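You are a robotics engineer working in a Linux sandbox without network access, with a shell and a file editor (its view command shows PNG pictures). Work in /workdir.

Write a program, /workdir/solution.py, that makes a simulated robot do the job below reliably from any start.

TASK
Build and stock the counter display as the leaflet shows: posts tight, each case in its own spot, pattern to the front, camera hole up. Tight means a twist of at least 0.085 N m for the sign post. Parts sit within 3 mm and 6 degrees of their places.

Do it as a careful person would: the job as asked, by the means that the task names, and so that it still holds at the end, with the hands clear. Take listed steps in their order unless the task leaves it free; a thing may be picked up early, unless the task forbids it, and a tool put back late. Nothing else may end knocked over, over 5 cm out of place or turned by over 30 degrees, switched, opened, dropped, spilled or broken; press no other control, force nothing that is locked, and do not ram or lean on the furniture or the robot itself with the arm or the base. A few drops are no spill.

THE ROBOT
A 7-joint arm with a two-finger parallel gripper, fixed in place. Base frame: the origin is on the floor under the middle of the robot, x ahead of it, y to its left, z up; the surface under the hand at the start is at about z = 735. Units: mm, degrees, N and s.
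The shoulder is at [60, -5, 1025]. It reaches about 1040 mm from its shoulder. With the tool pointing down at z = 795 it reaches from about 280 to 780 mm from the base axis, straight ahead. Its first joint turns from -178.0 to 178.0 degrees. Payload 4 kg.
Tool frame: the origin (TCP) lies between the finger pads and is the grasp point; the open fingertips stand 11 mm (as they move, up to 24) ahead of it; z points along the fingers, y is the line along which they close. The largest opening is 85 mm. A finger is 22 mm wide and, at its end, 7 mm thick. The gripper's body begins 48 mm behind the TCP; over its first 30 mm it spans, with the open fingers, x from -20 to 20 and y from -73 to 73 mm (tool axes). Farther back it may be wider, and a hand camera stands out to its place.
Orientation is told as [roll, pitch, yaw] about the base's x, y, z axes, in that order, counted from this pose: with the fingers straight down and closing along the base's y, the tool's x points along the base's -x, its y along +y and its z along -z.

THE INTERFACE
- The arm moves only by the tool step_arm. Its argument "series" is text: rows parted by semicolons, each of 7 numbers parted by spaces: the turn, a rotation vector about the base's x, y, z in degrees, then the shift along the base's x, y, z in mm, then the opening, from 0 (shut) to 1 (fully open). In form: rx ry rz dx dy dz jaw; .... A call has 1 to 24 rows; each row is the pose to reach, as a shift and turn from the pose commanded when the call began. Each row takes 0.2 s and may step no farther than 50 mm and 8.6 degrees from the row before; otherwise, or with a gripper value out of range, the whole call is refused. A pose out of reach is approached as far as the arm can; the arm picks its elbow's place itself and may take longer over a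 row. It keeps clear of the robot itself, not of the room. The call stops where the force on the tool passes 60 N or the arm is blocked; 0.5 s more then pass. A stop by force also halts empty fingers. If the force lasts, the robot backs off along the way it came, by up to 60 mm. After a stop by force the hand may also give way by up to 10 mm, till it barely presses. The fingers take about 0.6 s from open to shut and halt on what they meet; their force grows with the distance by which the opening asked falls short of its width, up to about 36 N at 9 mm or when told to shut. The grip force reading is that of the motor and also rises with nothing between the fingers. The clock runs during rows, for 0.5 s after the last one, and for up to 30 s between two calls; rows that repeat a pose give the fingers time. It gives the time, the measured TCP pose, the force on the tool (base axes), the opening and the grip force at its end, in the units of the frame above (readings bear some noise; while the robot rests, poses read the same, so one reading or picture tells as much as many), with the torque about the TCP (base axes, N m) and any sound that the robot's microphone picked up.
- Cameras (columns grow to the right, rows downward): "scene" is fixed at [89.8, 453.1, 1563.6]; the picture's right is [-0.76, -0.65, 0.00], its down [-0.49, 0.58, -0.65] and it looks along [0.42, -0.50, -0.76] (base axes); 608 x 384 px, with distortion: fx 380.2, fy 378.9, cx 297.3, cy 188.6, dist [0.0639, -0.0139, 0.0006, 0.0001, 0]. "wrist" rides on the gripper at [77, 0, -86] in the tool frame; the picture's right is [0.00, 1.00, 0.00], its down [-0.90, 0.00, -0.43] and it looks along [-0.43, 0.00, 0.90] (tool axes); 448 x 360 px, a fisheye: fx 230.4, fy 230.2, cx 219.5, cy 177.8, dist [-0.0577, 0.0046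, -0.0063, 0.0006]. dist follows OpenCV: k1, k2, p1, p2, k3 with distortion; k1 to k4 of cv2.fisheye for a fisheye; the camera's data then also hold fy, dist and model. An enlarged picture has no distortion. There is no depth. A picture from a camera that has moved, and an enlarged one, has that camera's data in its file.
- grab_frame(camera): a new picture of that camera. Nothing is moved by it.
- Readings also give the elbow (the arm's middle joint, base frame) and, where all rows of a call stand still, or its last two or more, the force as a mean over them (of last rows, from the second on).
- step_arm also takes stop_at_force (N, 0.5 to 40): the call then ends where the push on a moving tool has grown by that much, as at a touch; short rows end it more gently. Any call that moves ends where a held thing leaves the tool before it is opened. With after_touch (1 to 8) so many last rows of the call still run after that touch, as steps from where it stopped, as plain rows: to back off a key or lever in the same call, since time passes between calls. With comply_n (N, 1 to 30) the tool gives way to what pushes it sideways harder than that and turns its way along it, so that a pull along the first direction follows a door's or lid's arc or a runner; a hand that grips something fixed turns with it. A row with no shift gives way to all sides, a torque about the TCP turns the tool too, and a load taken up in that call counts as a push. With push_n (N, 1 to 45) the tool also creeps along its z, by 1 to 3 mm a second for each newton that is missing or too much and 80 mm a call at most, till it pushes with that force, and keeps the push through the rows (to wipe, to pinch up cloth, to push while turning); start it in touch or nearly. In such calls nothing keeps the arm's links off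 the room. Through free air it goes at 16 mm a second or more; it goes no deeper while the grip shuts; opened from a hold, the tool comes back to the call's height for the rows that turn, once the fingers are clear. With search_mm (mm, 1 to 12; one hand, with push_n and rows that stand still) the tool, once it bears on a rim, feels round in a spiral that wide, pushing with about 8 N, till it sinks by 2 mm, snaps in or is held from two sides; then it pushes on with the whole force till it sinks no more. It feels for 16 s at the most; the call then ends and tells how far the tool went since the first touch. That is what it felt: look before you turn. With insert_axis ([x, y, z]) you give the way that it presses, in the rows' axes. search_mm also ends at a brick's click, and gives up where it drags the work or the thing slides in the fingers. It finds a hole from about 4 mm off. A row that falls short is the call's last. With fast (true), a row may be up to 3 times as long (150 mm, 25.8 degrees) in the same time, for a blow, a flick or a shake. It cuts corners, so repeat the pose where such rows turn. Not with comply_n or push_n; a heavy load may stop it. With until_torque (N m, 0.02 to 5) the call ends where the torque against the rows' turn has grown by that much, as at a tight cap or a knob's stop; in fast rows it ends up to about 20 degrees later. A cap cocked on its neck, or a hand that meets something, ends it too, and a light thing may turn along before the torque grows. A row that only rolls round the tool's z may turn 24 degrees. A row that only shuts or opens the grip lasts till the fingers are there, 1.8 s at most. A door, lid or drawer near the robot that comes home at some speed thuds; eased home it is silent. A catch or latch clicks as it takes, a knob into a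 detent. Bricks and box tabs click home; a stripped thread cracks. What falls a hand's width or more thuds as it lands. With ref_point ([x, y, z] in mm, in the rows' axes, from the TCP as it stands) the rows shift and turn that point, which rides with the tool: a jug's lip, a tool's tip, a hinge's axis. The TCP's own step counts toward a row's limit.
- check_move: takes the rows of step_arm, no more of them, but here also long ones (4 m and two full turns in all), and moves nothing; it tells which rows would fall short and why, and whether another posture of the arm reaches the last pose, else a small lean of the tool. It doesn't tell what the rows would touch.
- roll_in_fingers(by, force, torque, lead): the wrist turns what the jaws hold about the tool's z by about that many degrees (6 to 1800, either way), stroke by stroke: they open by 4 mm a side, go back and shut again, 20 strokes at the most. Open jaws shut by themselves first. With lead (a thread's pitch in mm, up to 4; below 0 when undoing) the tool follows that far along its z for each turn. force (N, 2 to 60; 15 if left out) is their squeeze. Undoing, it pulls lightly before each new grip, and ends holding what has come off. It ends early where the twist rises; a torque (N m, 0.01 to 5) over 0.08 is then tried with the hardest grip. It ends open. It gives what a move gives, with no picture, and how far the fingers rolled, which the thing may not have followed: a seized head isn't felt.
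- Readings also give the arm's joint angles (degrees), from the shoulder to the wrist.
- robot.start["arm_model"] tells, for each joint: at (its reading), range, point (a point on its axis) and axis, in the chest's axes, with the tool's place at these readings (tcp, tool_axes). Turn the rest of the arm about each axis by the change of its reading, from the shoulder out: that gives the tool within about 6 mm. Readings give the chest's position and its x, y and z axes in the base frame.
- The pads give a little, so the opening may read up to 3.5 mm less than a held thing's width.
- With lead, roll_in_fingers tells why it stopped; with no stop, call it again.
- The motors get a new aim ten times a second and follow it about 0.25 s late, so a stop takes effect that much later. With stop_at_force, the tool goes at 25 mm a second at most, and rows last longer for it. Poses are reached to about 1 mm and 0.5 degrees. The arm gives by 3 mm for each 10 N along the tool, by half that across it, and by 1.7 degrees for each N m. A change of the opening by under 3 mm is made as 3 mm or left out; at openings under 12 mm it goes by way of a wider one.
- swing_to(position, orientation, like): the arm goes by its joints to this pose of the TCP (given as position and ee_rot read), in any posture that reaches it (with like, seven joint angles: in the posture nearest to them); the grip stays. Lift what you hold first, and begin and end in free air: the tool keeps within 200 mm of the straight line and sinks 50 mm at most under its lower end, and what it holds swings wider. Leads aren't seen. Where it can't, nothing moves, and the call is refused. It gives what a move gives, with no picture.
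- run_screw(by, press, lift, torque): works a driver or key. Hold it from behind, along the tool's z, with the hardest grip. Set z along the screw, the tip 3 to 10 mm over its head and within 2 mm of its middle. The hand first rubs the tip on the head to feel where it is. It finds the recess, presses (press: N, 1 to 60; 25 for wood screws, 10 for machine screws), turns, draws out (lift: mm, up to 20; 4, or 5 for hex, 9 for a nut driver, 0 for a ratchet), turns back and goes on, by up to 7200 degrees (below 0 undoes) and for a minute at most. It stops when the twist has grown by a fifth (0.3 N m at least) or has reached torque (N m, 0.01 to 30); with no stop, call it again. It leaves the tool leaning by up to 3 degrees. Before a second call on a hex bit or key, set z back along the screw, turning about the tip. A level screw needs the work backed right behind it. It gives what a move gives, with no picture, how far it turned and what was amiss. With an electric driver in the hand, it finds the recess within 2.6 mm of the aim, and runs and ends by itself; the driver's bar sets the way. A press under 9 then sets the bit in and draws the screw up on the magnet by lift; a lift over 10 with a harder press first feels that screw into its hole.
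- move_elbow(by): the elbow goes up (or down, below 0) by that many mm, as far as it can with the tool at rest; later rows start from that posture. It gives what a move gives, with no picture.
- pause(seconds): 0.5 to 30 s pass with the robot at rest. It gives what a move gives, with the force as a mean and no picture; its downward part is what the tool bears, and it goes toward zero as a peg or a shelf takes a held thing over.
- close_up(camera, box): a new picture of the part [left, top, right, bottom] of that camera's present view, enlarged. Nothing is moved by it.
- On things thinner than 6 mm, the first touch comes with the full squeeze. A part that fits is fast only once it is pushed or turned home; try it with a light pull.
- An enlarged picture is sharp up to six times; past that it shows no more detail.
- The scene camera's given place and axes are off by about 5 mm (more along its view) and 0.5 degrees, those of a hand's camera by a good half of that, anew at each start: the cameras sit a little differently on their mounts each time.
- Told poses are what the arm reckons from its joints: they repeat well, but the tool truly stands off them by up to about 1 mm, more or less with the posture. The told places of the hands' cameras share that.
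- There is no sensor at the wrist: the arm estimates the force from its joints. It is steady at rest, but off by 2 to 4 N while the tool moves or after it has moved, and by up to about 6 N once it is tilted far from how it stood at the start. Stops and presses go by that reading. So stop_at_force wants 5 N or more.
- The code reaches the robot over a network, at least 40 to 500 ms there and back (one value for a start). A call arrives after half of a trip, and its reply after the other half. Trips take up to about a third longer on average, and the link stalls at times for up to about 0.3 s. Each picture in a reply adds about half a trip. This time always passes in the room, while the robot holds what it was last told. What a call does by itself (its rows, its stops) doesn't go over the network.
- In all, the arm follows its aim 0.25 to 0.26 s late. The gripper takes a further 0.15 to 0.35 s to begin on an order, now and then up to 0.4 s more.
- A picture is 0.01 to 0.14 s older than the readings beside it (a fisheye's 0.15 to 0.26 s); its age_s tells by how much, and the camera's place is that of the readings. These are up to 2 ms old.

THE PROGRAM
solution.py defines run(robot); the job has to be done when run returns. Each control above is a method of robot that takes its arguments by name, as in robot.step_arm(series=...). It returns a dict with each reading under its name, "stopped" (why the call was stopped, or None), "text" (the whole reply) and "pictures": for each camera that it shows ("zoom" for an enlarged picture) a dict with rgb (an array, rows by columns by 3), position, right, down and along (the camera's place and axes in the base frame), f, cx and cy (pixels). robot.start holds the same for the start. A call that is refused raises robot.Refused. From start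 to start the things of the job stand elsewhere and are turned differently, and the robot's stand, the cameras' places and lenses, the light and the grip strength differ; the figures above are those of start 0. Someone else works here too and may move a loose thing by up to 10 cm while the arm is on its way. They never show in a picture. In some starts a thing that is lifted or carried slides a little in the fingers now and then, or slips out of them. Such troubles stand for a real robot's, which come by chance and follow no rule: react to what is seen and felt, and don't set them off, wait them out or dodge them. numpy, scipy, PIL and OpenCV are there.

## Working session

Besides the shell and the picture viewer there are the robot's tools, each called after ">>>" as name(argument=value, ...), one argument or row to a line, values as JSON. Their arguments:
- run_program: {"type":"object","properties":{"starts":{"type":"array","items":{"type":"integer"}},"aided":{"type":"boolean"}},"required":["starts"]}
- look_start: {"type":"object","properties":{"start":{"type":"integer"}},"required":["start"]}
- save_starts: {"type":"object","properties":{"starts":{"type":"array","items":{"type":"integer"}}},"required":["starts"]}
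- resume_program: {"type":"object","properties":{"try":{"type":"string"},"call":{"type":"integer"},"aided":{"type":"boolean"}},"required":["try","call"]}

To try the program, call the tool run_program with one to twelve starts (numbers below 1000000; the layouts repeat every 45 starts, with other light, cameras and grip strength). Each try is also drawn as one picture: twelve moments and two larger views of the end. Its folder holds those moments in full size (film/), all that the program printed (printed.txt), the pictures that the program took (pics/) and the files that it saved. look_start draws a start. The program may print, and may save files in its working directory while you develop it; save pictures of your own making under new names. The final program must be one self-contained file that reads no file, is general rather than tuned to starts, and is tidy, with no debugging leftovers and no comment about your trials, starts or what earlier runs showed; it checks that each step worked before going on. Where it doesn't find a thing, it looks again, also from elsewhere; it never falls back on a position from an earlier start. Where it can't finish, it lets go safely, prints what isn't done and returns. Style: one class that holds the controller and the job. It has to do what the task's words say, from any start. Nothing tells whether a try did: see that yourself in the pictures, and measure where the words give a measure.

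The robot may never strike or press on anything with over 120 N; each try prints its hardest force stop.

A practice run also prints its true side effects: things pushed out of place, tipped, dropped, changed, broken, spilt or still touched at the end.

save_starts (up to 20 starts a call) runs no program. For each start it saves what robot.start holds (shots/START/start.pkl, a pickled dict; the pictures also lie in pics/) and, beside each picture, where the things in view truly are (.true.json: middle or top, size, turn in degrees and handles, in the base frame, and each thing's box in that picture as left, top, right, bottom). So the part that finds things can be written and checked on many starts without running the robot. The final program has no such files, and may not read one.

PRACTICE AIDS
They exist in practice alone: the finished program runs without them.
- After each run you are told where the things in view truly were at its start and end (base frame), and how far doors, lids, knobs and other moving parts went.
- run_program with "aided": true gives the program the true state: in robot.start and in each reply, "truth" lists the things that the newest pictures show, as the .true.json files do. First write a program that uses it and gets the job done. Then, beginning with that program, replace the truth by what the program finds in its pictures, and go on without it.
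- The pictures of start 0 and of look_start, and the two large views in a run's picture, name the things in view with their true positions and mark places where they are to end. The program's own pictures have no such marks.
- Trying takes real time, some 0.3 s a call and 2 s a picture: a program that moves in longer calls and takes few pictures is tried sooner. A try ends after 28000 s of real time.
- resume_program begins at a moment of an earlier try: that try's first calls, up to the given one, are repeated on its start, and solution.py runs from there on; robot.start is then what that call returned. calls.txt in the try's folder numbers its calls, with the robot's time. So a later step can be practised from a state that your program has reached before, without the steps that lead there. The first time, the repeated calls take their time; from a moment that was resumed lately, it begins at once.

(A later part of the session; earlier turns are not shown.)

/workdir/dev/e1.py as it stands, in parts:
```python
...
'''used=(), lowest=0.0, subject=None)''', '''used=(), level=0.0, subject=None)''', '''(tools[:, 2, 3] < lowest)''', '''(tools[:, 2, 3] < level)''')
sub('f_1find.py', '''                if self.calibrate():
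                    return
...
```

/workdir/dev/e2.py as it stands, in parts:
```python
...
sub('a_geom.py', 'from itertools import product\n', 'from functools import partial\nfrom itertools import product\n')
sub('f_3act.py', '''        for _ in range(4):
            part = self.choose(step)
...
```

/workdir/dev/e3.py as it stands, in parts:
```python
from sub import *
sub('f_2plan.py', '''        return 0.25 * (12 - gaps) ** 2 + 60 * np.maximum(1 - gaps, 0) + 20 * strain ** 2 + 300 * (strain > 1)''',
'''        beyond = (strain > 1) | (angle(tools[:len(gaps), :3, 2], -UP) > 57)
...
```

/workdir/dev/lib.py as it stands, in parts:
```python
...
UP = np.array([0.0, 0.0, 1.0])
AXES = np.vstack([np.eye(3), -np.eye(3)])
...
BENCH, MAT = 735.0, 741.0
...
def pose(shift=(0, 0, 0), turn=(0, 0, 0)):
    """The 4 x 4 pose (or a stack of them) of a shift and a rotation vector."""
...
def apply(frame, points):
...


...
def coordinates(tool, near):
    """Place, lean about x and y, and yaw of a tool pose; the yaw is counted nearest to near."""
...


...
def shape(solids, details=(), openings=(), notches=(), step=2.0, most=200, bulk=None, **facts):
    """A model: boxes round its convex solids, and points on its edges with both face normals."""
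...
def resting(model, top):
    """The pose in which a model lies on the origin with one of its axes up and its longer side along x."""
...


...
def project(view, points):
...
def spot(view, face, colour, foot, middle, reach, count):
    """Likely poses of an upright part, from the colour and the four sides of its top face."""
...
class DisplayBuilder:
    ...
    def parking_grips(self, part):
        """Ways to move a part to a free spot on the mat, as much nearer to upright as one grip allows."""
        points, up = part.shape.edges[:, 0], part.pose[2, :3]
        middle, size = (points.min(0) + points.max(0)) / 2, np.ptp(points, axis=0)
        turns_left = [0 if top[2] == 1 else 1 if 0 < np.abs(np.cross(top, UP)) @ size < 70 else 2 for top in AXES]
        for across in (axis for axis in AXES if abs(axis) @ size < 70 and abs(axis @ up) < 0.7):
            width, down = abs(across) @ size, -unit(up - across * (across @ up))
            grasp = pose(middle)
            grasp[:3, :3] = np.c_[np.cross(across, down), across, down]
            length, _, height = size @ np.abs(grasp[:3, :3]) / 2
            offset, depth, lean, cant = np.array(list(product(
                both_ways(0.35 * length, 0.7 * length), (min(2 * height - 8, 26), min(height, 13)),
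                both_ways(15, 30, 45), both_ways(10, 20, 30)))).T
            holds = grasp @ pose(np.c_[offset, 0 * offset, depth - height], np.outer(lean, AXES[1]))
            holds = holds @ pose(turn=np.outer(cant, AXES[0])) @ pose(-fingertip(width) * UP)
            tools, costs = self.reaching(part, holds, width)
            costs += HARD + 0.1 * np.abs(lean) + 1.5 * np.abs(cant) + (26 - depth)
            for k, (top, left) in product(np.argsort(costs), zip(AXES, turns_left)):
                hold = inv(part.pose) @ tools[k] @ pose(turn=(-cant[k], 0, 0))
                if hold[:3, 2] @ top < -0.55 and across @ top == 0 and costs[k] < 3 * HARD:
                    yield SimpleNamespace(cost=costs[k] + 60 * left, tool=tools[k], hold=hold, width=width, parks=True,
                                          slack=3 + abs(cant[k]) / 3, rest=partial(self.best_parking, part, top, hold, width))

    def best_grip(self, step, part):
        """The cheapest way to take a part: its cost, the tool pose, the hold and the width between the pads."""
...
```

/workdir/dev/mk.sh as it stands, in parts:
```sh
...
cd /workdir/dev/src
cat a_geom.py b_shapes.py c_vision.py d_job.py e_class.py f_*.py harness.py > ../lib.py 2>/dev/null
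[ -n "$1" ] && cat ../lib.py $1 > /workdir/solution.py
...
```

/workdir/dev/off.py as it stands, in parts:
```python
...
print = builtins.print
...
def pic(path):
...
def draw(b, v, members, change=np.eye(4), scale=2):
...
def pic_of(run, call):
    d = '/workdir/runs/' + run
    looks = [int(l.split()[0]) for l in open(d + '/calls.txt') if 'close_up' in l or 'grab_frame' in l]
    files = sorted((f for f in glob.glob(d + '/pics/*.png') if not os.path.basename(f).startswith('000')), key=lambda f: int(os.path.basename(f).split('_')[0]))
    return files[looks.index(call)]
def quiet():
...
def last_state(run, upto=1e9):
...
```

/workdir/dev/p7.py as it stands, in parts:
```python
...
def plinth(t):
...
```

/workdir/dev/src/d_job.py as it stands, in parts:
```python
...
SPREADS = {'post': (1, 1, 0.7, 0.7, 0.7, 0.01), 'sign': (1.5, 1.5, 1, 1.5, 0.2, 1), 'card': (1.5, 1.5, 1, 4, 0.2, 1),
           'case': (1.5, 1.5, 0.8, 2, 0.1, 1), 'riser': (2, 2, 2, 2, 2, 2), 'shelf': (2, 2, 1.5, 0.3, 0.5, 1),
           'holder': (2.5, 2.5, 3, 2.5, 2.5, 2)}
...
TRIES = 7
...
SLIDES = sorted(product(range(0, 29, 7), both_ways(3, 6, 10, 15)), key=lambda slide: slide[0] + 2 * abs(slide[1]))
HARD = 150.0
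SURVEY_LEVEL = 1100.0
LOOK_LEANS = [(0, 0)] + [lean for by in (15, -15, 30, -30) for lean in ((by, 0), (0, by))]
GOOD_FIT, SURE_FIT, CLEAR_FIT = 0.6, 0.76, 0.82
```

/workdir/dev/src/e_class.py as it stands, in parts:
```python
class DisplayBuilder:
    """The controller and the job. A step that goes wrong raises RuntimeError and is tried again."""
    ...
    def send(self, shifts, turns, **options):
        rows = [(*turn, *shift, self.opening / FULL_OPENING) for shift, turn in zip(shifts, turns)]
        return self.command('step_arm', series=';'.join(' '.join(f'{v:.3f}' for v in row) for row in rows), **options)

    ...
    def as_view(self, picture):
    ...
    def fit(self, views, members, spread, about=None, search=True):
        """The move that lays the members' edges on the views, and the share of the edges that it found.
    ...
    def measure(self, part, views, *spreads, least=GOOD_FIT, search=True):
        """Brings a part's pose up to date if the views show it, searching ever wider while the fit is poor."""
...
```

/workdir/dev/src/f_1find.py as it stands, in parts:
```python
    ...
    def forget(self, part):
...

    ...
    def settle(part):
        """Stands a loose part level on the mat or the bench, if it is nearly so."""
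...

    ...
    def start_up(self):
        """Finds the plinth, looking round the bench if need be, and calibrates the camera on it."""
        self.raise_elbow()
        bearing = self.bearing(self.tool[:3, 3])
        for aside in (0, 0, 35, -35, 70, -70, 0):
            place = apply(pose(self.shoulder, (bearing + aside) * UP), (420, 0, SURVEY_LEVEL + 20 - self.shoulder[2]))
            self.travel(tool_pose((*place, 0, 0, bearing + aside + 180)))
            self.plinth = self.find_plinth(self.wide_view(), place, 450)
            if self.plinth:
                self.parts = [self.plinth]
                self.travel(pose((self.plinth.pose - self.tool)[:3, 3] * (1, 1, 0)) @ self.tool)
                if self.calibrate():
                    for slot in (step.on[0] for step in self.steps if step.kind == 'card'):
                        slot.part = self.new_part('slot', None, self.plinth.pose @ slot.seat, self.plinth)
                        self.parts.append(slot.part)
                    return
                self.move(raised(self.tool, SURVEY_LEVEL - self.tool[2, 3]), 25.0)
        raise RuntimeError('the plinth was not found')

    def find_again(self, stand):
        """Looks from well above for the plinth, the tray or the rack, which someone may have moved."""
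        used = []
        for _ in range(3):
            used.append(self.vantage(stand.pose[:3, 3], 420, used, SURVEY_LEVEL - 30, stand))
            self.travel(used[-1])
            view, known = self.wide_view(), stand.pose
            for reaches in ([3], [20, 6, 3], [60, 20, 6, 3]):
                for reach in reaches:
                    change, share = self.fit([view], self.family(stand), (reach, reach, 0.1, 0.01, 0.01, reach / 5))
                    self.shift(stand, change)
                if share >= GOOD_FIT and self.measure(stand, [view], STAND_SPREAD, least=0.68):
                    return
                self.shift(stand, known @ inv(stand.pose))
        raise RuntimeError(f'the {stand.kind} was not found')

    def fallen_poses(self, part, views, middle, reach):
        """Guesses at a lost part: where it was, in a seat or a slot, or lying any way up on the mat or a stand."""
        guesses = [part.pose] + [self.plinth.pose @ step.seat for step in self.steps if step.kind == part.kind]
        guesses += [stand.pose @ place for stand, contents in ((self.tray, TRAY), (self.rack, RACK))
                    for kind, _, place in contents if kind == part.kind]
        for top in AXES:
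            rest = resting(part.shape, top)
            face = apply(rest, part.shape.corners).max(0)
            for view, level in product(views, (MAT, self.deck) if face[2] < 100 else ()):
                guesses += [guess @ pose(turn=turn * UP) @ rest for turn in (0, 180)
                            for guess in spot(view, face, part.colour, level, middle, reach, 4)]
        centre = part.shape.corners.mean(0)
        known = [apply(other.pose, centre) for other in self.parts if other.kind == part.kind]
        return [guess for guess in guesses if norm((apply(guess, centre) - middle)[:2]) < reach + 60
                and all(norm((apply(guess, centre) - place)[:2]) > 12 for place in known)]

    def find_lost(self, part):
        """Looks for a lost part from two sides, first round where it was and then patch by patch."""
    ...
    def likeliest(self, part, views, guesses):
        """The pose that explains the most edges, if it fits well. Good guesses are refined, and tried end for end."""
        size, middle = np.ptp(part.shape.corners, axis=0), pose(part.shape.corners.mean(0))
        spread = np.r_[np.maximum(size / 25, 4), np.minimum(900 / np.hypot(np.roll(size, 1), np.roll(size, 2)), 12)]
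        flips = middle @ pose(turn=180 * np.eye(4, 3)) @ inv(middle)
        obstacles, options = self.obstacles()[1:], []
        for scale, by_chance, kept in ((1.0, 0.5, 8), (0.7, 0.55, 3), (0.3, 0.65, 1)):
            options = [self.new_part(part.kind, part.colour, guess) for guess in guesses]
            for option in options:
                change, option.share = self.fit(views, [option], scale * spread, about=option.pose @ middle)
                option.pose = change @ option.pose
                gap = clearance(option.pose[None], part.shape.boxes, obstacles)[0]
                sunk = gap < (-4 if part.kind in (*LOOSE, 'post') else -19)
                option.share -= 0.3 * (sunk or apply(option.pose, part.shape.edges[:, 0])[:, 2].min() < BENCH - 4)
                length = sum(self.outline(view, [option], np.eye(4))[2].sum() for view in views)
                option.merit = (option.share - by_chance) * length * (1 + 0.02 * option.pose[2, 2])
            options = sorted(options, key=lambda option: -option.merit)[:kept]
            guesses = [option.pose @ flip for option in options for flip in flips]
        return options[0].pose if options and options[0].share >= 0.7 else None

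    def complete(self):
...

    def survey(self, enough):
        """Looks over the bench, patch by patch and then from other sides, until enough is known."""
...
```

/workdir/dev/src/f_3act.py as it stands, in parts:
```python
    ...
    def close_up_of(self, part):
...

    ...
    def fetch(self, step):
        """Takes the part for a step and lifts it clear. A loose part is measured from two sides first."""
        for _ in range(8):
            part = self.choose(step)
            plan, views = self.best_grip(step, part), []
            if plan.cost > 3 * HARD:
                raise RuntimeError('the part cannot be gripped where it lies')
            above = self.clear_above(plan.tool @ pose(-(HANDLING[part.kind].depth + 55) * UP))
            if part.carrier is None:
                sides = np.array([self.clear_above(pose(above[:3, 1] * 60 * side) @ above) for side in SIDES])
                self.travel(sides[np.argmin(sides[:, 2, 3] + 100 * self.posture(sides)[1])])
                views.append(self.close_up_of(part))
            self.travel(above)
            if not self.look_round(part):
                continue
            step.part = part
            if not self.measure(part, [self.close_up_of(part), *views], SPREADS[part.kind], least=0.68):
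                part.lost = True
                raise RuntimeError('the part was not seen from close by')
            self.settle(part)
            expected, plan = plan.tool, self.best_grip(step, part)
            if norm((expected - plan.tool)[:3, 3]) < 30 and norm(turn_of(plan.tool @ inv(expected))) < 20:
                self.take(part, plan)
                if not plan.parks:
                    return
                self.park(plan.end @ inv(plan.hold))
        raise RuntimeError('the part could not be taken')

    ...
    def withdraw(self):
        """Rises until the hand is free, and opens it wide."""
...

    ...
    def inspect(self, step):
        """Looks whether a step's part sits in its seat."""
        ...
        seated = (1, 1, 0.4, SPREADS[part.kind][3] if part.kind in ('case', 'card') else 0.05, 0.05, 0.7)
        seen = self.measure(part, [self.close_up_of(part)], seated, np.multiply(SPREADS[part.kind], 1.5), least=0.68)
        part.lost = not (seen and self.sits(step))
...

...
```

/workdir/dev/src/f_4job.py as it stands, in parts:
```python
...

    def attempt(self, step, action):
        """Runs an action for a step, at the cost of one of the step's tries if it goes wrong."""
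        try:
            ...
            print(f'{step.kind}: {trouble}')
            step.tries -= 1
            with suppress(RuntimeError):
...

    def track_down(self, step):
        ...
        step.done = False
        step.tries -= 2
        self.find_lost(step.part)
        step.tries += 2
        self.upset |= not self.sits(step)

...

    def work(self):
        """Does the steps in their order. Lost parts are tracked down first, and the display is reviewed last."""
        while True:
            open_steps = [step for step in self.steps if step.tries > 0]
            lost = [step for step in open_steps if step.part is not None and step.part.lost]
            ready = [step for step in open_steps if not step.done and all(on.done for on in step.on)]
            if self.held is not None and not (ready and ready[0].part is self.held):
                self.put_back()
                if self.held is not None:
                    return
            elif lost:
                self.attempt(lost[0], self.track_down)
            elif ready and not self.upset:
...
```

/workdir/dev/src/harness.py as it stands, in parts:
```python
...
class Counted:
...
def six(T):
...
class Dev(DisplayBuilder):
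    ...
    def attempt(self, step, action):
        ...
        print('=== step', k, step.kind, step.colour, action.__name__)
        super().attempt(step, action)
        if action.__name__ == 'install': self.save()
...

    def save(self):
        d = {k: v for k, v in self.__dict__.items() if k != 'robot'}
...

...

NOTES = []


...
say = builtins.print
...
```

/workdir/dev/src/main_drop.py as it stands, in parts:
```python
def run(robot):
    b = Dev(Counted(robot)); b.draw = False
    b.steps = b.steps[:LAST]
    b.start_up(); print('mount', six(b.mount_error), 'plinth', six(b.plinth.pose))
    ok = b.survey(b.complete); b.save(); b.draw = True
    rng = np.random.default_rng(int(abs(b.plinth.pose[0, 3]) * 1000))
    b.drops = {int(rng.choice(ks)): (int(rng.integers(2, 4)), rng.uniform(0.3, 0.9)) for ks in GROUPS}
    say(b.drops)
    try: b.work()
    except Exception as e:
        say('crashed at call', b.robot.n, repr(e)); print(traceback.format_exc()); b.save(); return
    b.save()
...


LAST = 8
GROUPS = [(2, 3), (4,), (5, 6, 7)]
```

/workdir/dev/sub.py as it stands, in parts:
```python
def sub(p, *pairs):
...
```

View /workdir/tmp/m.png

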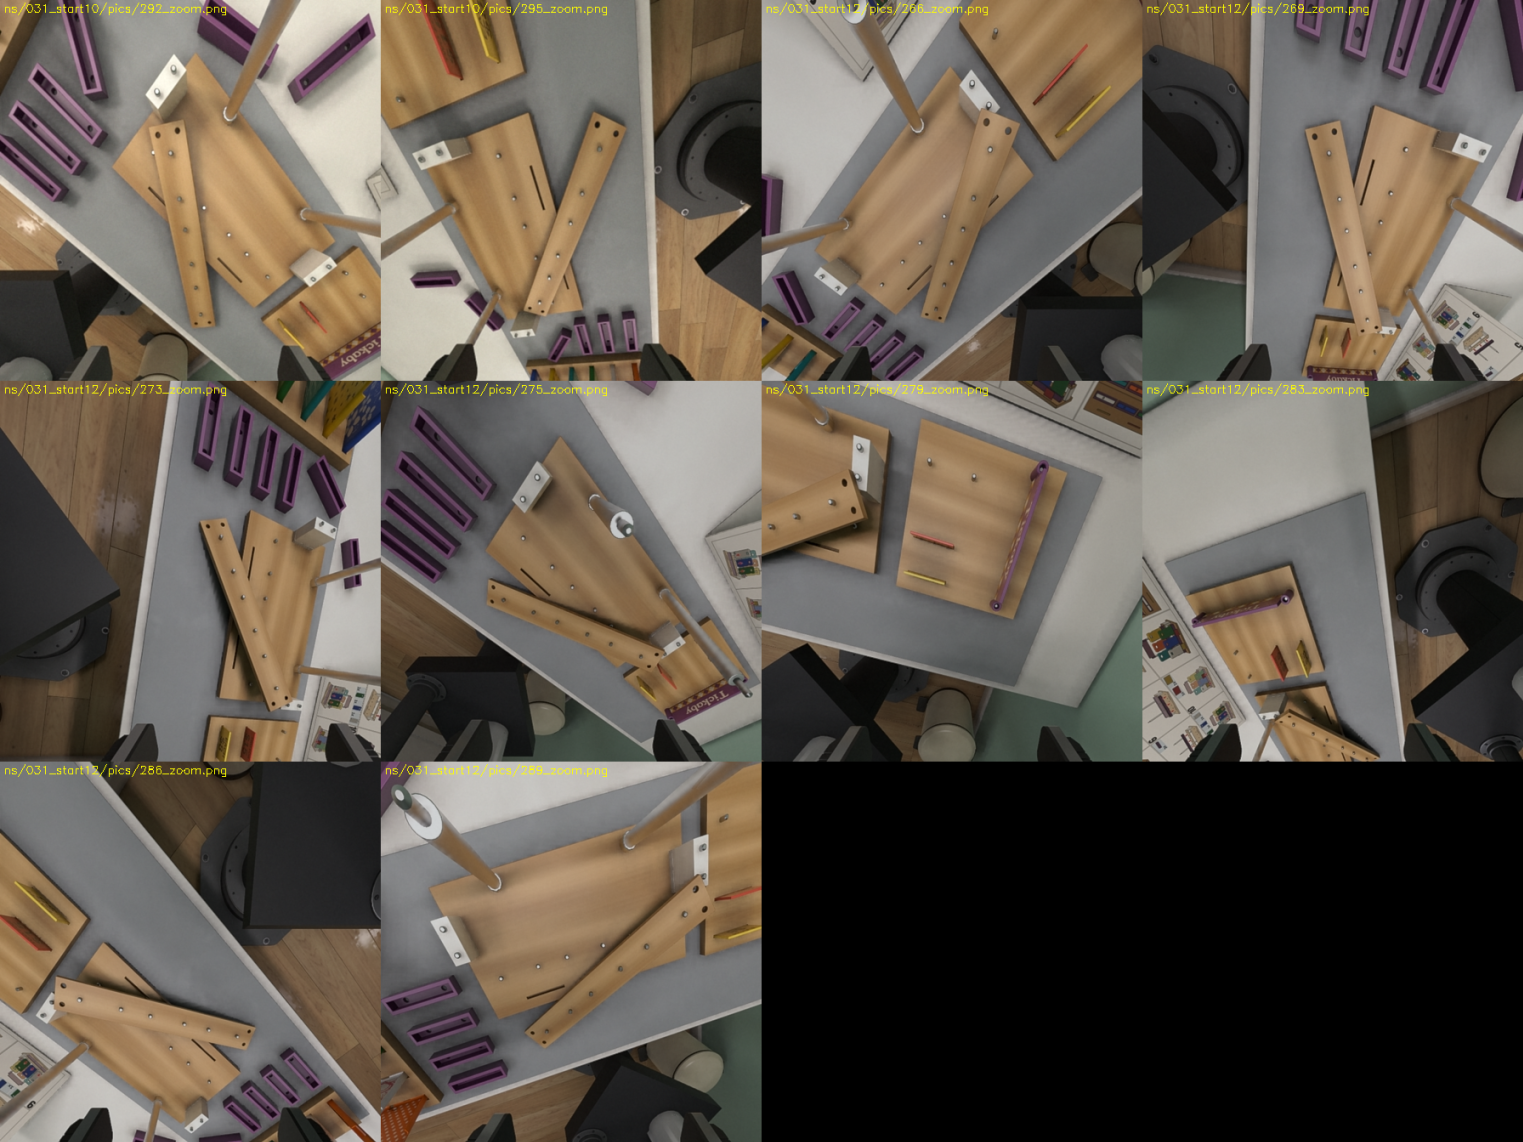

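```bash
cd /workdir/dev; python - <<'E'
from sub import *
sub('f_1find.py',
"""        for top in AXES:
            rest = resting(part.shape, top)
            face = apply(rest, part.shape.corners).max(0)
            for view, level in product(views, (MAT, self.deck) if face[2] < 100 else ()):
                guesses += [guess @ pose(turn=turn * UP) @ rest for turn in (0, 180)
                            for guess in spot(view, face, part.colour, level, middle, reach, 4)]
""",
"""        for top, view, (level, tilt) in product(AXES, views, ((MAT, 0), (self.deck, 0), (self.deck + 18, 11))):
            rest = resting(part.shape, top)
            face = apply(rest, part.shape.corners).max(0)
            for guess in spot(view, face, part.colour, level, middle, reach, 4) if face[2] < STEADY else ():
                guesses += [guess @ pose(turn=turn * UP) @ pose(turn=(0, tilt, 0)) @ rest for turn in (0, 180)]
""",
"""spread = np.r_[np.maximum(size / 25, 4), """, """spread = np.r_[np.maximum((size + size.max()) / 45, 4), """,
"(1 + 0.02 * option.pose[2, 2])", "(1 + size.max() / 3000 * option.pose[2, 2])",
"""                if hold[:3, 2] @ top < -0.55 and across @ top == 0 and costs[k] < 3 * HARD:""",
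"""                if hold[:3, 2] @ top < -0.55 and across @ top == 0 and abs(top) @ size < STEADY and costs[k] < 3 * HARD:""")
sub('d_job.py', "HARD = 150.0\n", "HARD = 150.0\nSTEADY = 100.0\n")
E
./mk.sh main_drop.py
cat > t24.py <<'E'
from off import *
import time
quiet()
ims=[]
def views_at(b,run,call):
    looks=[int(l.split()[0]) for l in open(f'/workdir/runs/{run}/calls.txt') if 'close_up' in l]
    k=looks.index(call); out=[]
    for c in looks[k-1:k+1]:
        l=next(l for l in open(f'/workdir/runs/{run}/moves.txt') if l.startswith(f'{c} ') or l.startswith(f'{c-1} '))
        L=[l for l in open(f'/workdir/runs/{run}/moves.txt') if int(l.split()[0])<=c and ' step_arm ' in l][-1]
        import re; a=re.findall(r'\[[^\]]*\]',L)
        b.reading.update(position=eval(a[0]),ee_rot=eval(a[1]),grip_width=85.0)
        out.append(b.as_view(pic(pic_of(run,c))))
    return out
for a in sys.argv[1:]:
    run,call=a.split(':'); call=int(call)
    b=last_state(run,call); b.misses=[]; part=next(p for p in b.parts if p.lost); step=next(s for s in b.steps if s.part is part)
    views=views_at(b,run,call)
    last=np.r_[apply(part.pose, part.shape.corners.mean(0))[:2], b.deck]
    t=time.time(); b.forget(part); G=b.fallen_poses(part,views,last,120+norm(np.ptp(part.shape.corners,axis=0))/4); t1=time.time()
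    found=b.likeliest(part,views,G); b.parts.append(part); t2=time.time()
    if found is None: print(a,'not found'); continue
    part.pose,part.carrier,part.lost=found,None,False; b.settle(part)
    sh=b.fit(views,[part],(.1,)*6,search=False)[1]
    p=b.best_grip(step,part)
    print(a,part.kind,len(G),'%.2f'%sh,(inv(b.plinth.pose)@found)[:3,3].round(),found[2,:3].round(2),'| cost %.0f'%p.cost,*(('parks',(p.end@inv(p.hold))[2,:3].round()) if p.parks else ()),'w',p.width,'hold',p.hold[:3,3].round(),p.hold[:3,2].round(2),'tool',coordinates(p.tool,0)[3:].round(),'t %.0f %.0f %.0f'%(t1-t,t2-t1,time.time()-t2))
    c=project(views[-1],apply(found,part.shape.corners.mean(0))); im=draw(b,views[-1],[part]); 
    r=340 if part.kind in('shelf','post') else 200
    ims.append(cv2.resize(cv2.getRectSubPix(im,(2*r,2*r),tuple(map(float,c*2))),(360,360),interpolation=cv2.INTER_AREA))
while len(ims)%4: ims.append(0*ims[0])
cv2.imwrite(os.environ.get('OUT','/workdir/tmp/m.png'),np.vstack([np.hstack(ims[i:i+4]) for i in range(0,len(ims),4)]))
E
grep -n close_up ../runs/031_start12/calls.txt | awk -F: '{print $2}' | awk '$1>224 && $1<240{print $1}' | tr '\n' ' '
(OMP_NUM_THREADS=1 OUT=/workdir/tmp/m2.png python t24.py 031_start1:136 031_start10:187 031_start6:432 030_start10:310 030_start6:199 > /tmp/o2 &  OMP_NUM_THREADS=1 python t24.py 031_start10:255 031_start12:235 031_start6:326 031_start1:312; wait; cat /tmp/o2)
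```

```text
232 235 238 031_start10:255 shelf 122 0.96 [ -4. -87.  -0.] [-0.09  0.11  0.99] | cost 7 w 46 hold [-14.   0.  25.] [ 0.1   0.   -0.99] tool [ 0. -6. 99.] t 17 13 0
031_start12:235 not found
031_start6:326 shelf 130 0.93 [ -6. -57.   4.] [-0.01  0.09  1.  ] | cost 12 w 46 hold [ 2. -0. 28.] [-0.1  -0.   -0.99] tool [  8.   0. -47.] t 17 15 0
031_start1:312 shelf 118 0.94 [   4. -106.   -3.] [0.12 0.09 0.99] | cost 4 w 46 hold [-24.   0.  24.] [-0. -0. -1.] tool [   6.   -5. -165.] t 16 16 0
031_start1:136 riser 194 0.92 [  15. -172.   19.] [-0.97 -0.11 -0.23] | cost 223 parks [-1.  0.  0.] w 18.0 hold [-28.  -0.  27.] [0.97 0.   0.23] tool [   6.    2. -162.] t 3 16 3
031_start10:187 riser 194 0.95 [173.   5. -11.] [0.   0.59 0.81] | cost 1 w 46 hold [ 0.  0. 62.] [-0.  0. -1.] tool [ 30.  20. 124.] t 3 14 0
031_start6:432 holder 123 0.93 [ 10. 157. -21.] [-0.06 -0.03  1.  ] | cost 8 w 24 hold [-3.  0. 31.] [ 0.12 -0.   -0.99] tool [  -0.   -4. -156.] t 4 9 0
030_start10:310 riser 194 0.98 [153.  41.  68.] [-0.  0. -1.] | cost 228 parks [ 1.  0. -0.] w 18.0 hold [25.  0.  9.] [-0.71  0.    0.71] tool [ 31. -32.  44.] t 3 15 2
030_start6:199 riser 194 0.92 [230. -89.  25.] [-0.94  0.01 -0.35] | cost 223 parks [-1.  0. -0.] w 18.0 hold [-30.  -0.  22.] [ 0.94 -0.    0.35] tool [  -0.   -0. -136.] t 3 15 4Traceback (most recent call last):
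  File "<stdin>", line 2, in <module>
  File "/workdir/dev/sub.py", line 5, in sub
    assert s.count(a)==1,(p,a,s.count(a))
           ^^^^^^^^^^^^^
AssertionError: ('/workdir/dev/src/f_1find.py', '                if hold[:3, 2] @ top < -0.55 and across @ top == 0 and costs[k] < 3 * HARD:', 0)
```

```bash
cd /workdir/dev; python - <<'E'
from sub import *
sub('f_1find.py',
"""        for top in AXES:
            rest = resting(part.shape, top)
            face = apply(rest, part.shape.corners).max(0)
            for view, level in product(views, (MAT, self.deck) if face[2] < 100 else ()):
                guesses += [guess @ pose(turn=turn * UP) @ rest for turn in (0, 180)
                            for guess in spot(view, face, part.colour, level, middle, reach, 4)]
""",
"""        for top, view, (level, tilt) in product(AXES, views, ((MAT, 0), (self.deck, 0), (self.deck + 18, 11))):
            rest = resting(part.shape, top)
            face = apply(rest, part.shape.corners).max(0)
            for guess in spot(view, face, part.colour, level, middle, reach, 4) if face[2] < STEADY else ():
                guesses += [guess @ pose(turn=turn * UP) @ pose(turn=(0, tilt, 0)) @ rest for turn in (0, 180)]
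""",
"""spread = np.r_[np.maximum(size / 25, 4), """, """spread = np.r_[np.maximum((size + size.max()) / 45, 4), """,
"(1 + 0.02 * option.pose[2, 2])", "(1 + size.max() / 3000 * option.pose[2, 2])")
sub('f_2plan.py',
"""                if hold[:3, 2] @ top < -0.55 and across @ top == 0 and costs[k] < 3 * HARD:""",
"""                if hold[:3, 2] @ top < -0.55 and across @ top == 0 and abs(top) @ size < STEADY and costs[k] < 3 * HARD:""")
sub('d_job.py', "HARD = 150.0\n", "HARD = 150.0\nSTEADY = 100.0\n")
E
./mk.sh main_drop.py
(OMP_NUM_THREADS=1 OUT=/workdir/tmp/m2.png python t24.py 031_start1:136 031_start10:187 031_start6:432 030_start10:310 030_start6:199 > /tmp/o2 &  OMP_NUM_THREADS=1 python t24.py 031_start10:255 031_start12:235 031_start12:238 031_start6:326 031_start1:312; wait; cat /tmp/o2)
```

```text
031_start10:255 shelf 186 0.94 [ -4. -86.  -0.] [-0.09  0.13  0.99] | cost 6 w 46 hold [-2.  0. 25.] [ 0.1  -0.   -0.99] tool [ 0. -7. 99.] t 14 22 0
031_start12:235 shelf 182 0.98 [ 17. -71.  22.] [-0.25 -0.01  0.97] | cost 2 w 46 hold [ 2.  0. 25.] [-0.1   0.   -0.99] tool [ -6. -20. 162.] t 15 23 0
031_start12:238 shelf 182 0.90 [ 17. -71.  23.] [0.25 0.   0.97] | cost 2 w 46 hold [-2.  0. 25.] [ 0.1  -0.   -0.99] tool [ -6. -20. 162.] t 14 22 0
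031_start6:326 shelf 194 0.87 [ -6. -56.   4.] [ 0.01 -0.14  0.99] | cost 14 w 46 hold [-2.  0. 28.] [ 0.1  -0.   -0.99] tool [ 10.  -1. -47.] t 15 24 0
031_start1:312 shelf 182 0.94 [   4. -106.   -3.] [0.12 0.09 0.99] | cost 4 w 46 hold [-24.   0.  24.] [-0. -0. -1.] tool [   6.   -5. -165.] t 14 23 0
031_start1:136 riser 290 0.92 [  15. -172.   19.] [-0.97 -0.11 -0.23] | cost 223 parks [-1.  0.  0.] w 18.0 hold [-28.  -0.  27.] [0.97 0.   0.23] tool [   6.    2. -162.] t 3 25 3
031_start10:187 riser 290 0.95 [173.   5. -11.] [0.   0.59 0.81] | cost 1 w 46 hold [ 0.  0. 62.] [-0.  0. -1.] tool [ 30.  20. 124.] t 2 24 0
031_start6:432 holder 191 0.93 [ 10. 157. -21.] [-0.06 -0.03  1.  ] | cost 8 w 24 hold [-3.  0. 31.] [ 0.12 -0.   -0.99] tool [  -0.   -4. -156.] t 3 14 0
030_start10:310 riser 290 0.98 [153.  41.  68.] [ 0.  0. -1.] | cost 228 parks [ 1.  0. -0.] w 18.0 hold [25. -0.  9.] [-0.71 -0.    0.71] tool [ 31. -32.  44.] t 2 23 2
030_start6:199 riser 290 0.92 [230. -89.  25.] [-0.94  0.01 -0.35] | cost 223 parks [-1.  0. -0.] w 18.0 hold [-30.  -0.  22.] [ 0.94 -0.    0.35] tool [  -0.   -0. -136.] t 2 25 5
```

```bash
cd /workdir/dev; python - <<'E'
from sub import *
sub('f_1find.py', "option.share -= 0.3 * (sunk or", "option.share -= 0.5 * (sunk or")
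sub('f_3act.py', """            if plan.cost > 3 * HARD:
                raise RuntimeError('the part cannot be gripped where it lies')
""", """            if plan.cost > 3 * HARD:
                step.part, part.lost = part, True
                raise RuntimeError('the part cannot be gripped where it lies')
""", """            if not self.measure(part, [self.close_up_of(part), *views], SPREADS[part.kind], least=0.68):
""", """            least = FAIR_FIT - 0.03 * (TRIES - step.tries)
            if not self.measure(part, [self.close_up_of(part), *views], SPREADS[part.kind], least=least):
""", "1.5), least=0.68)", "1.5), least=FAIR_FIT)")
sub('f_1find.py', "least=0.68", "least=FAIR_FIT", "options[0].share >= 0.7 else", "options[0].share >= FAIR_FIT else")
sub('d_job.py', "GOOD_FIT, SURE_FIT, CLEAR_FIT = 0.6, 0.76, 0.82", "GOOD_FIT, FAIR_FIT, SURE_FIT, CLEAR_FIT = 0.6, 0.68, 0.76, 0.82")
sub('f_4job.py', '''    def attempt(self, step, action):
        """Runs an action for a step, at the cost of one of the step's tries if it goes wrong."""''',
'''    def attempt(self, step, action, stake=1):
        """Runs an action for a step, at the cost of some of the step's tries if it goes wrong."""''',
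"step.tries -= 1", "step.tries -= stake",
"""        step.tries -= 2
        self.find_lost(step.part)
        step.tries += 2
""", """        self.find_lost(step.part)
""", "self.attempt(lost[0], self.track_down)", "self.attempt(lost[0], self.track_down, 3)")
open('/workdir/dev/src/f_4job.py','a').write('''
    def build(self):
        """Does the whole job, takes the hand away and tells what is not done."""
        try:
            self.start_up()
            self.survey(self.complete)
            self.work()
        except RuntimeError as trouble:
            print(trouble)
        with suppress(RuntimeError):
            self.withdraw()
        undone = [f'step {number} ({step.kind})' for number, step in enumerate(self.steps, 1)
                  if not step.done or step.part.lost]
        print('Not done: ' + ', '.join(undone) if undone else 'The display is built and stocked.')
''')
sub('harness.py', "def attempt(self, step, action):", "def attempt(self, step, action, stake=1):", "super().attempt(step, action)", "super().attempt(step, action, stake)",
"    def save(self):", """    def work(self):
        self.save(); self.draw = True
        P = inv(self.plinth.pose)
        print('mount', six(self.mount_error), 'plinth', six(self.plinth.pose))
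        print(self.complete(), self.robot.n, ' '.join('%s%s(%d,%d,%d|%.2f)' % (p.kind[:3], (p.colour or ' ')[0] * (p.kind == 'case'), *(P @ p.pose)[:3, 3], p.share) for p in self.parts))
        if not self.complete(): say('survey incomplete')
        rng = np.random.default_rng(int(abs(self.plinth.pose[0, 3]) * 1000))
        self.drops = {int(rng.choice(ks)): (int(rng.integers(*SENDS)), rng.uniform(0.3, 0.9)) for ks in GROUPS}
        super().work()

    def save(self):""", "NOTES = []\n", "NOTES, GROUPS, SENDS, LAST = [], [], (2, 4), 99\n")
open('/workdir/dev/src/main_all.py','w').write('''

def run(robot):
    b = Dev(Counted(robot)); b.draw = False
    b.steps = b.steps[:LAST]
    try: b.build()
    except Exception as e:
        say('crashed at call', b.robot.n, repr(e)); print(traceback.format_exc())
    b.save()
    say('not done:', [k for k, s in enumerate(b.steps) if not s.done or s.part.lost], 'calls', b.robot.n)
''')
open('/workdir/dev/src/main_drop.py','w').write(open('/workdir/dev/src/main_all.py').read()+'''

LAST = 8
GROUPS = [(2, 3), (4,), (5, 6, 7)]
''')
open('/workdir/dev/src/main_final.py','w').write('''

def run(robot):
    DisplayBuilder(robot).build()
''')
E
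./mk.sh main_all.py
```

```text
(no output)
```

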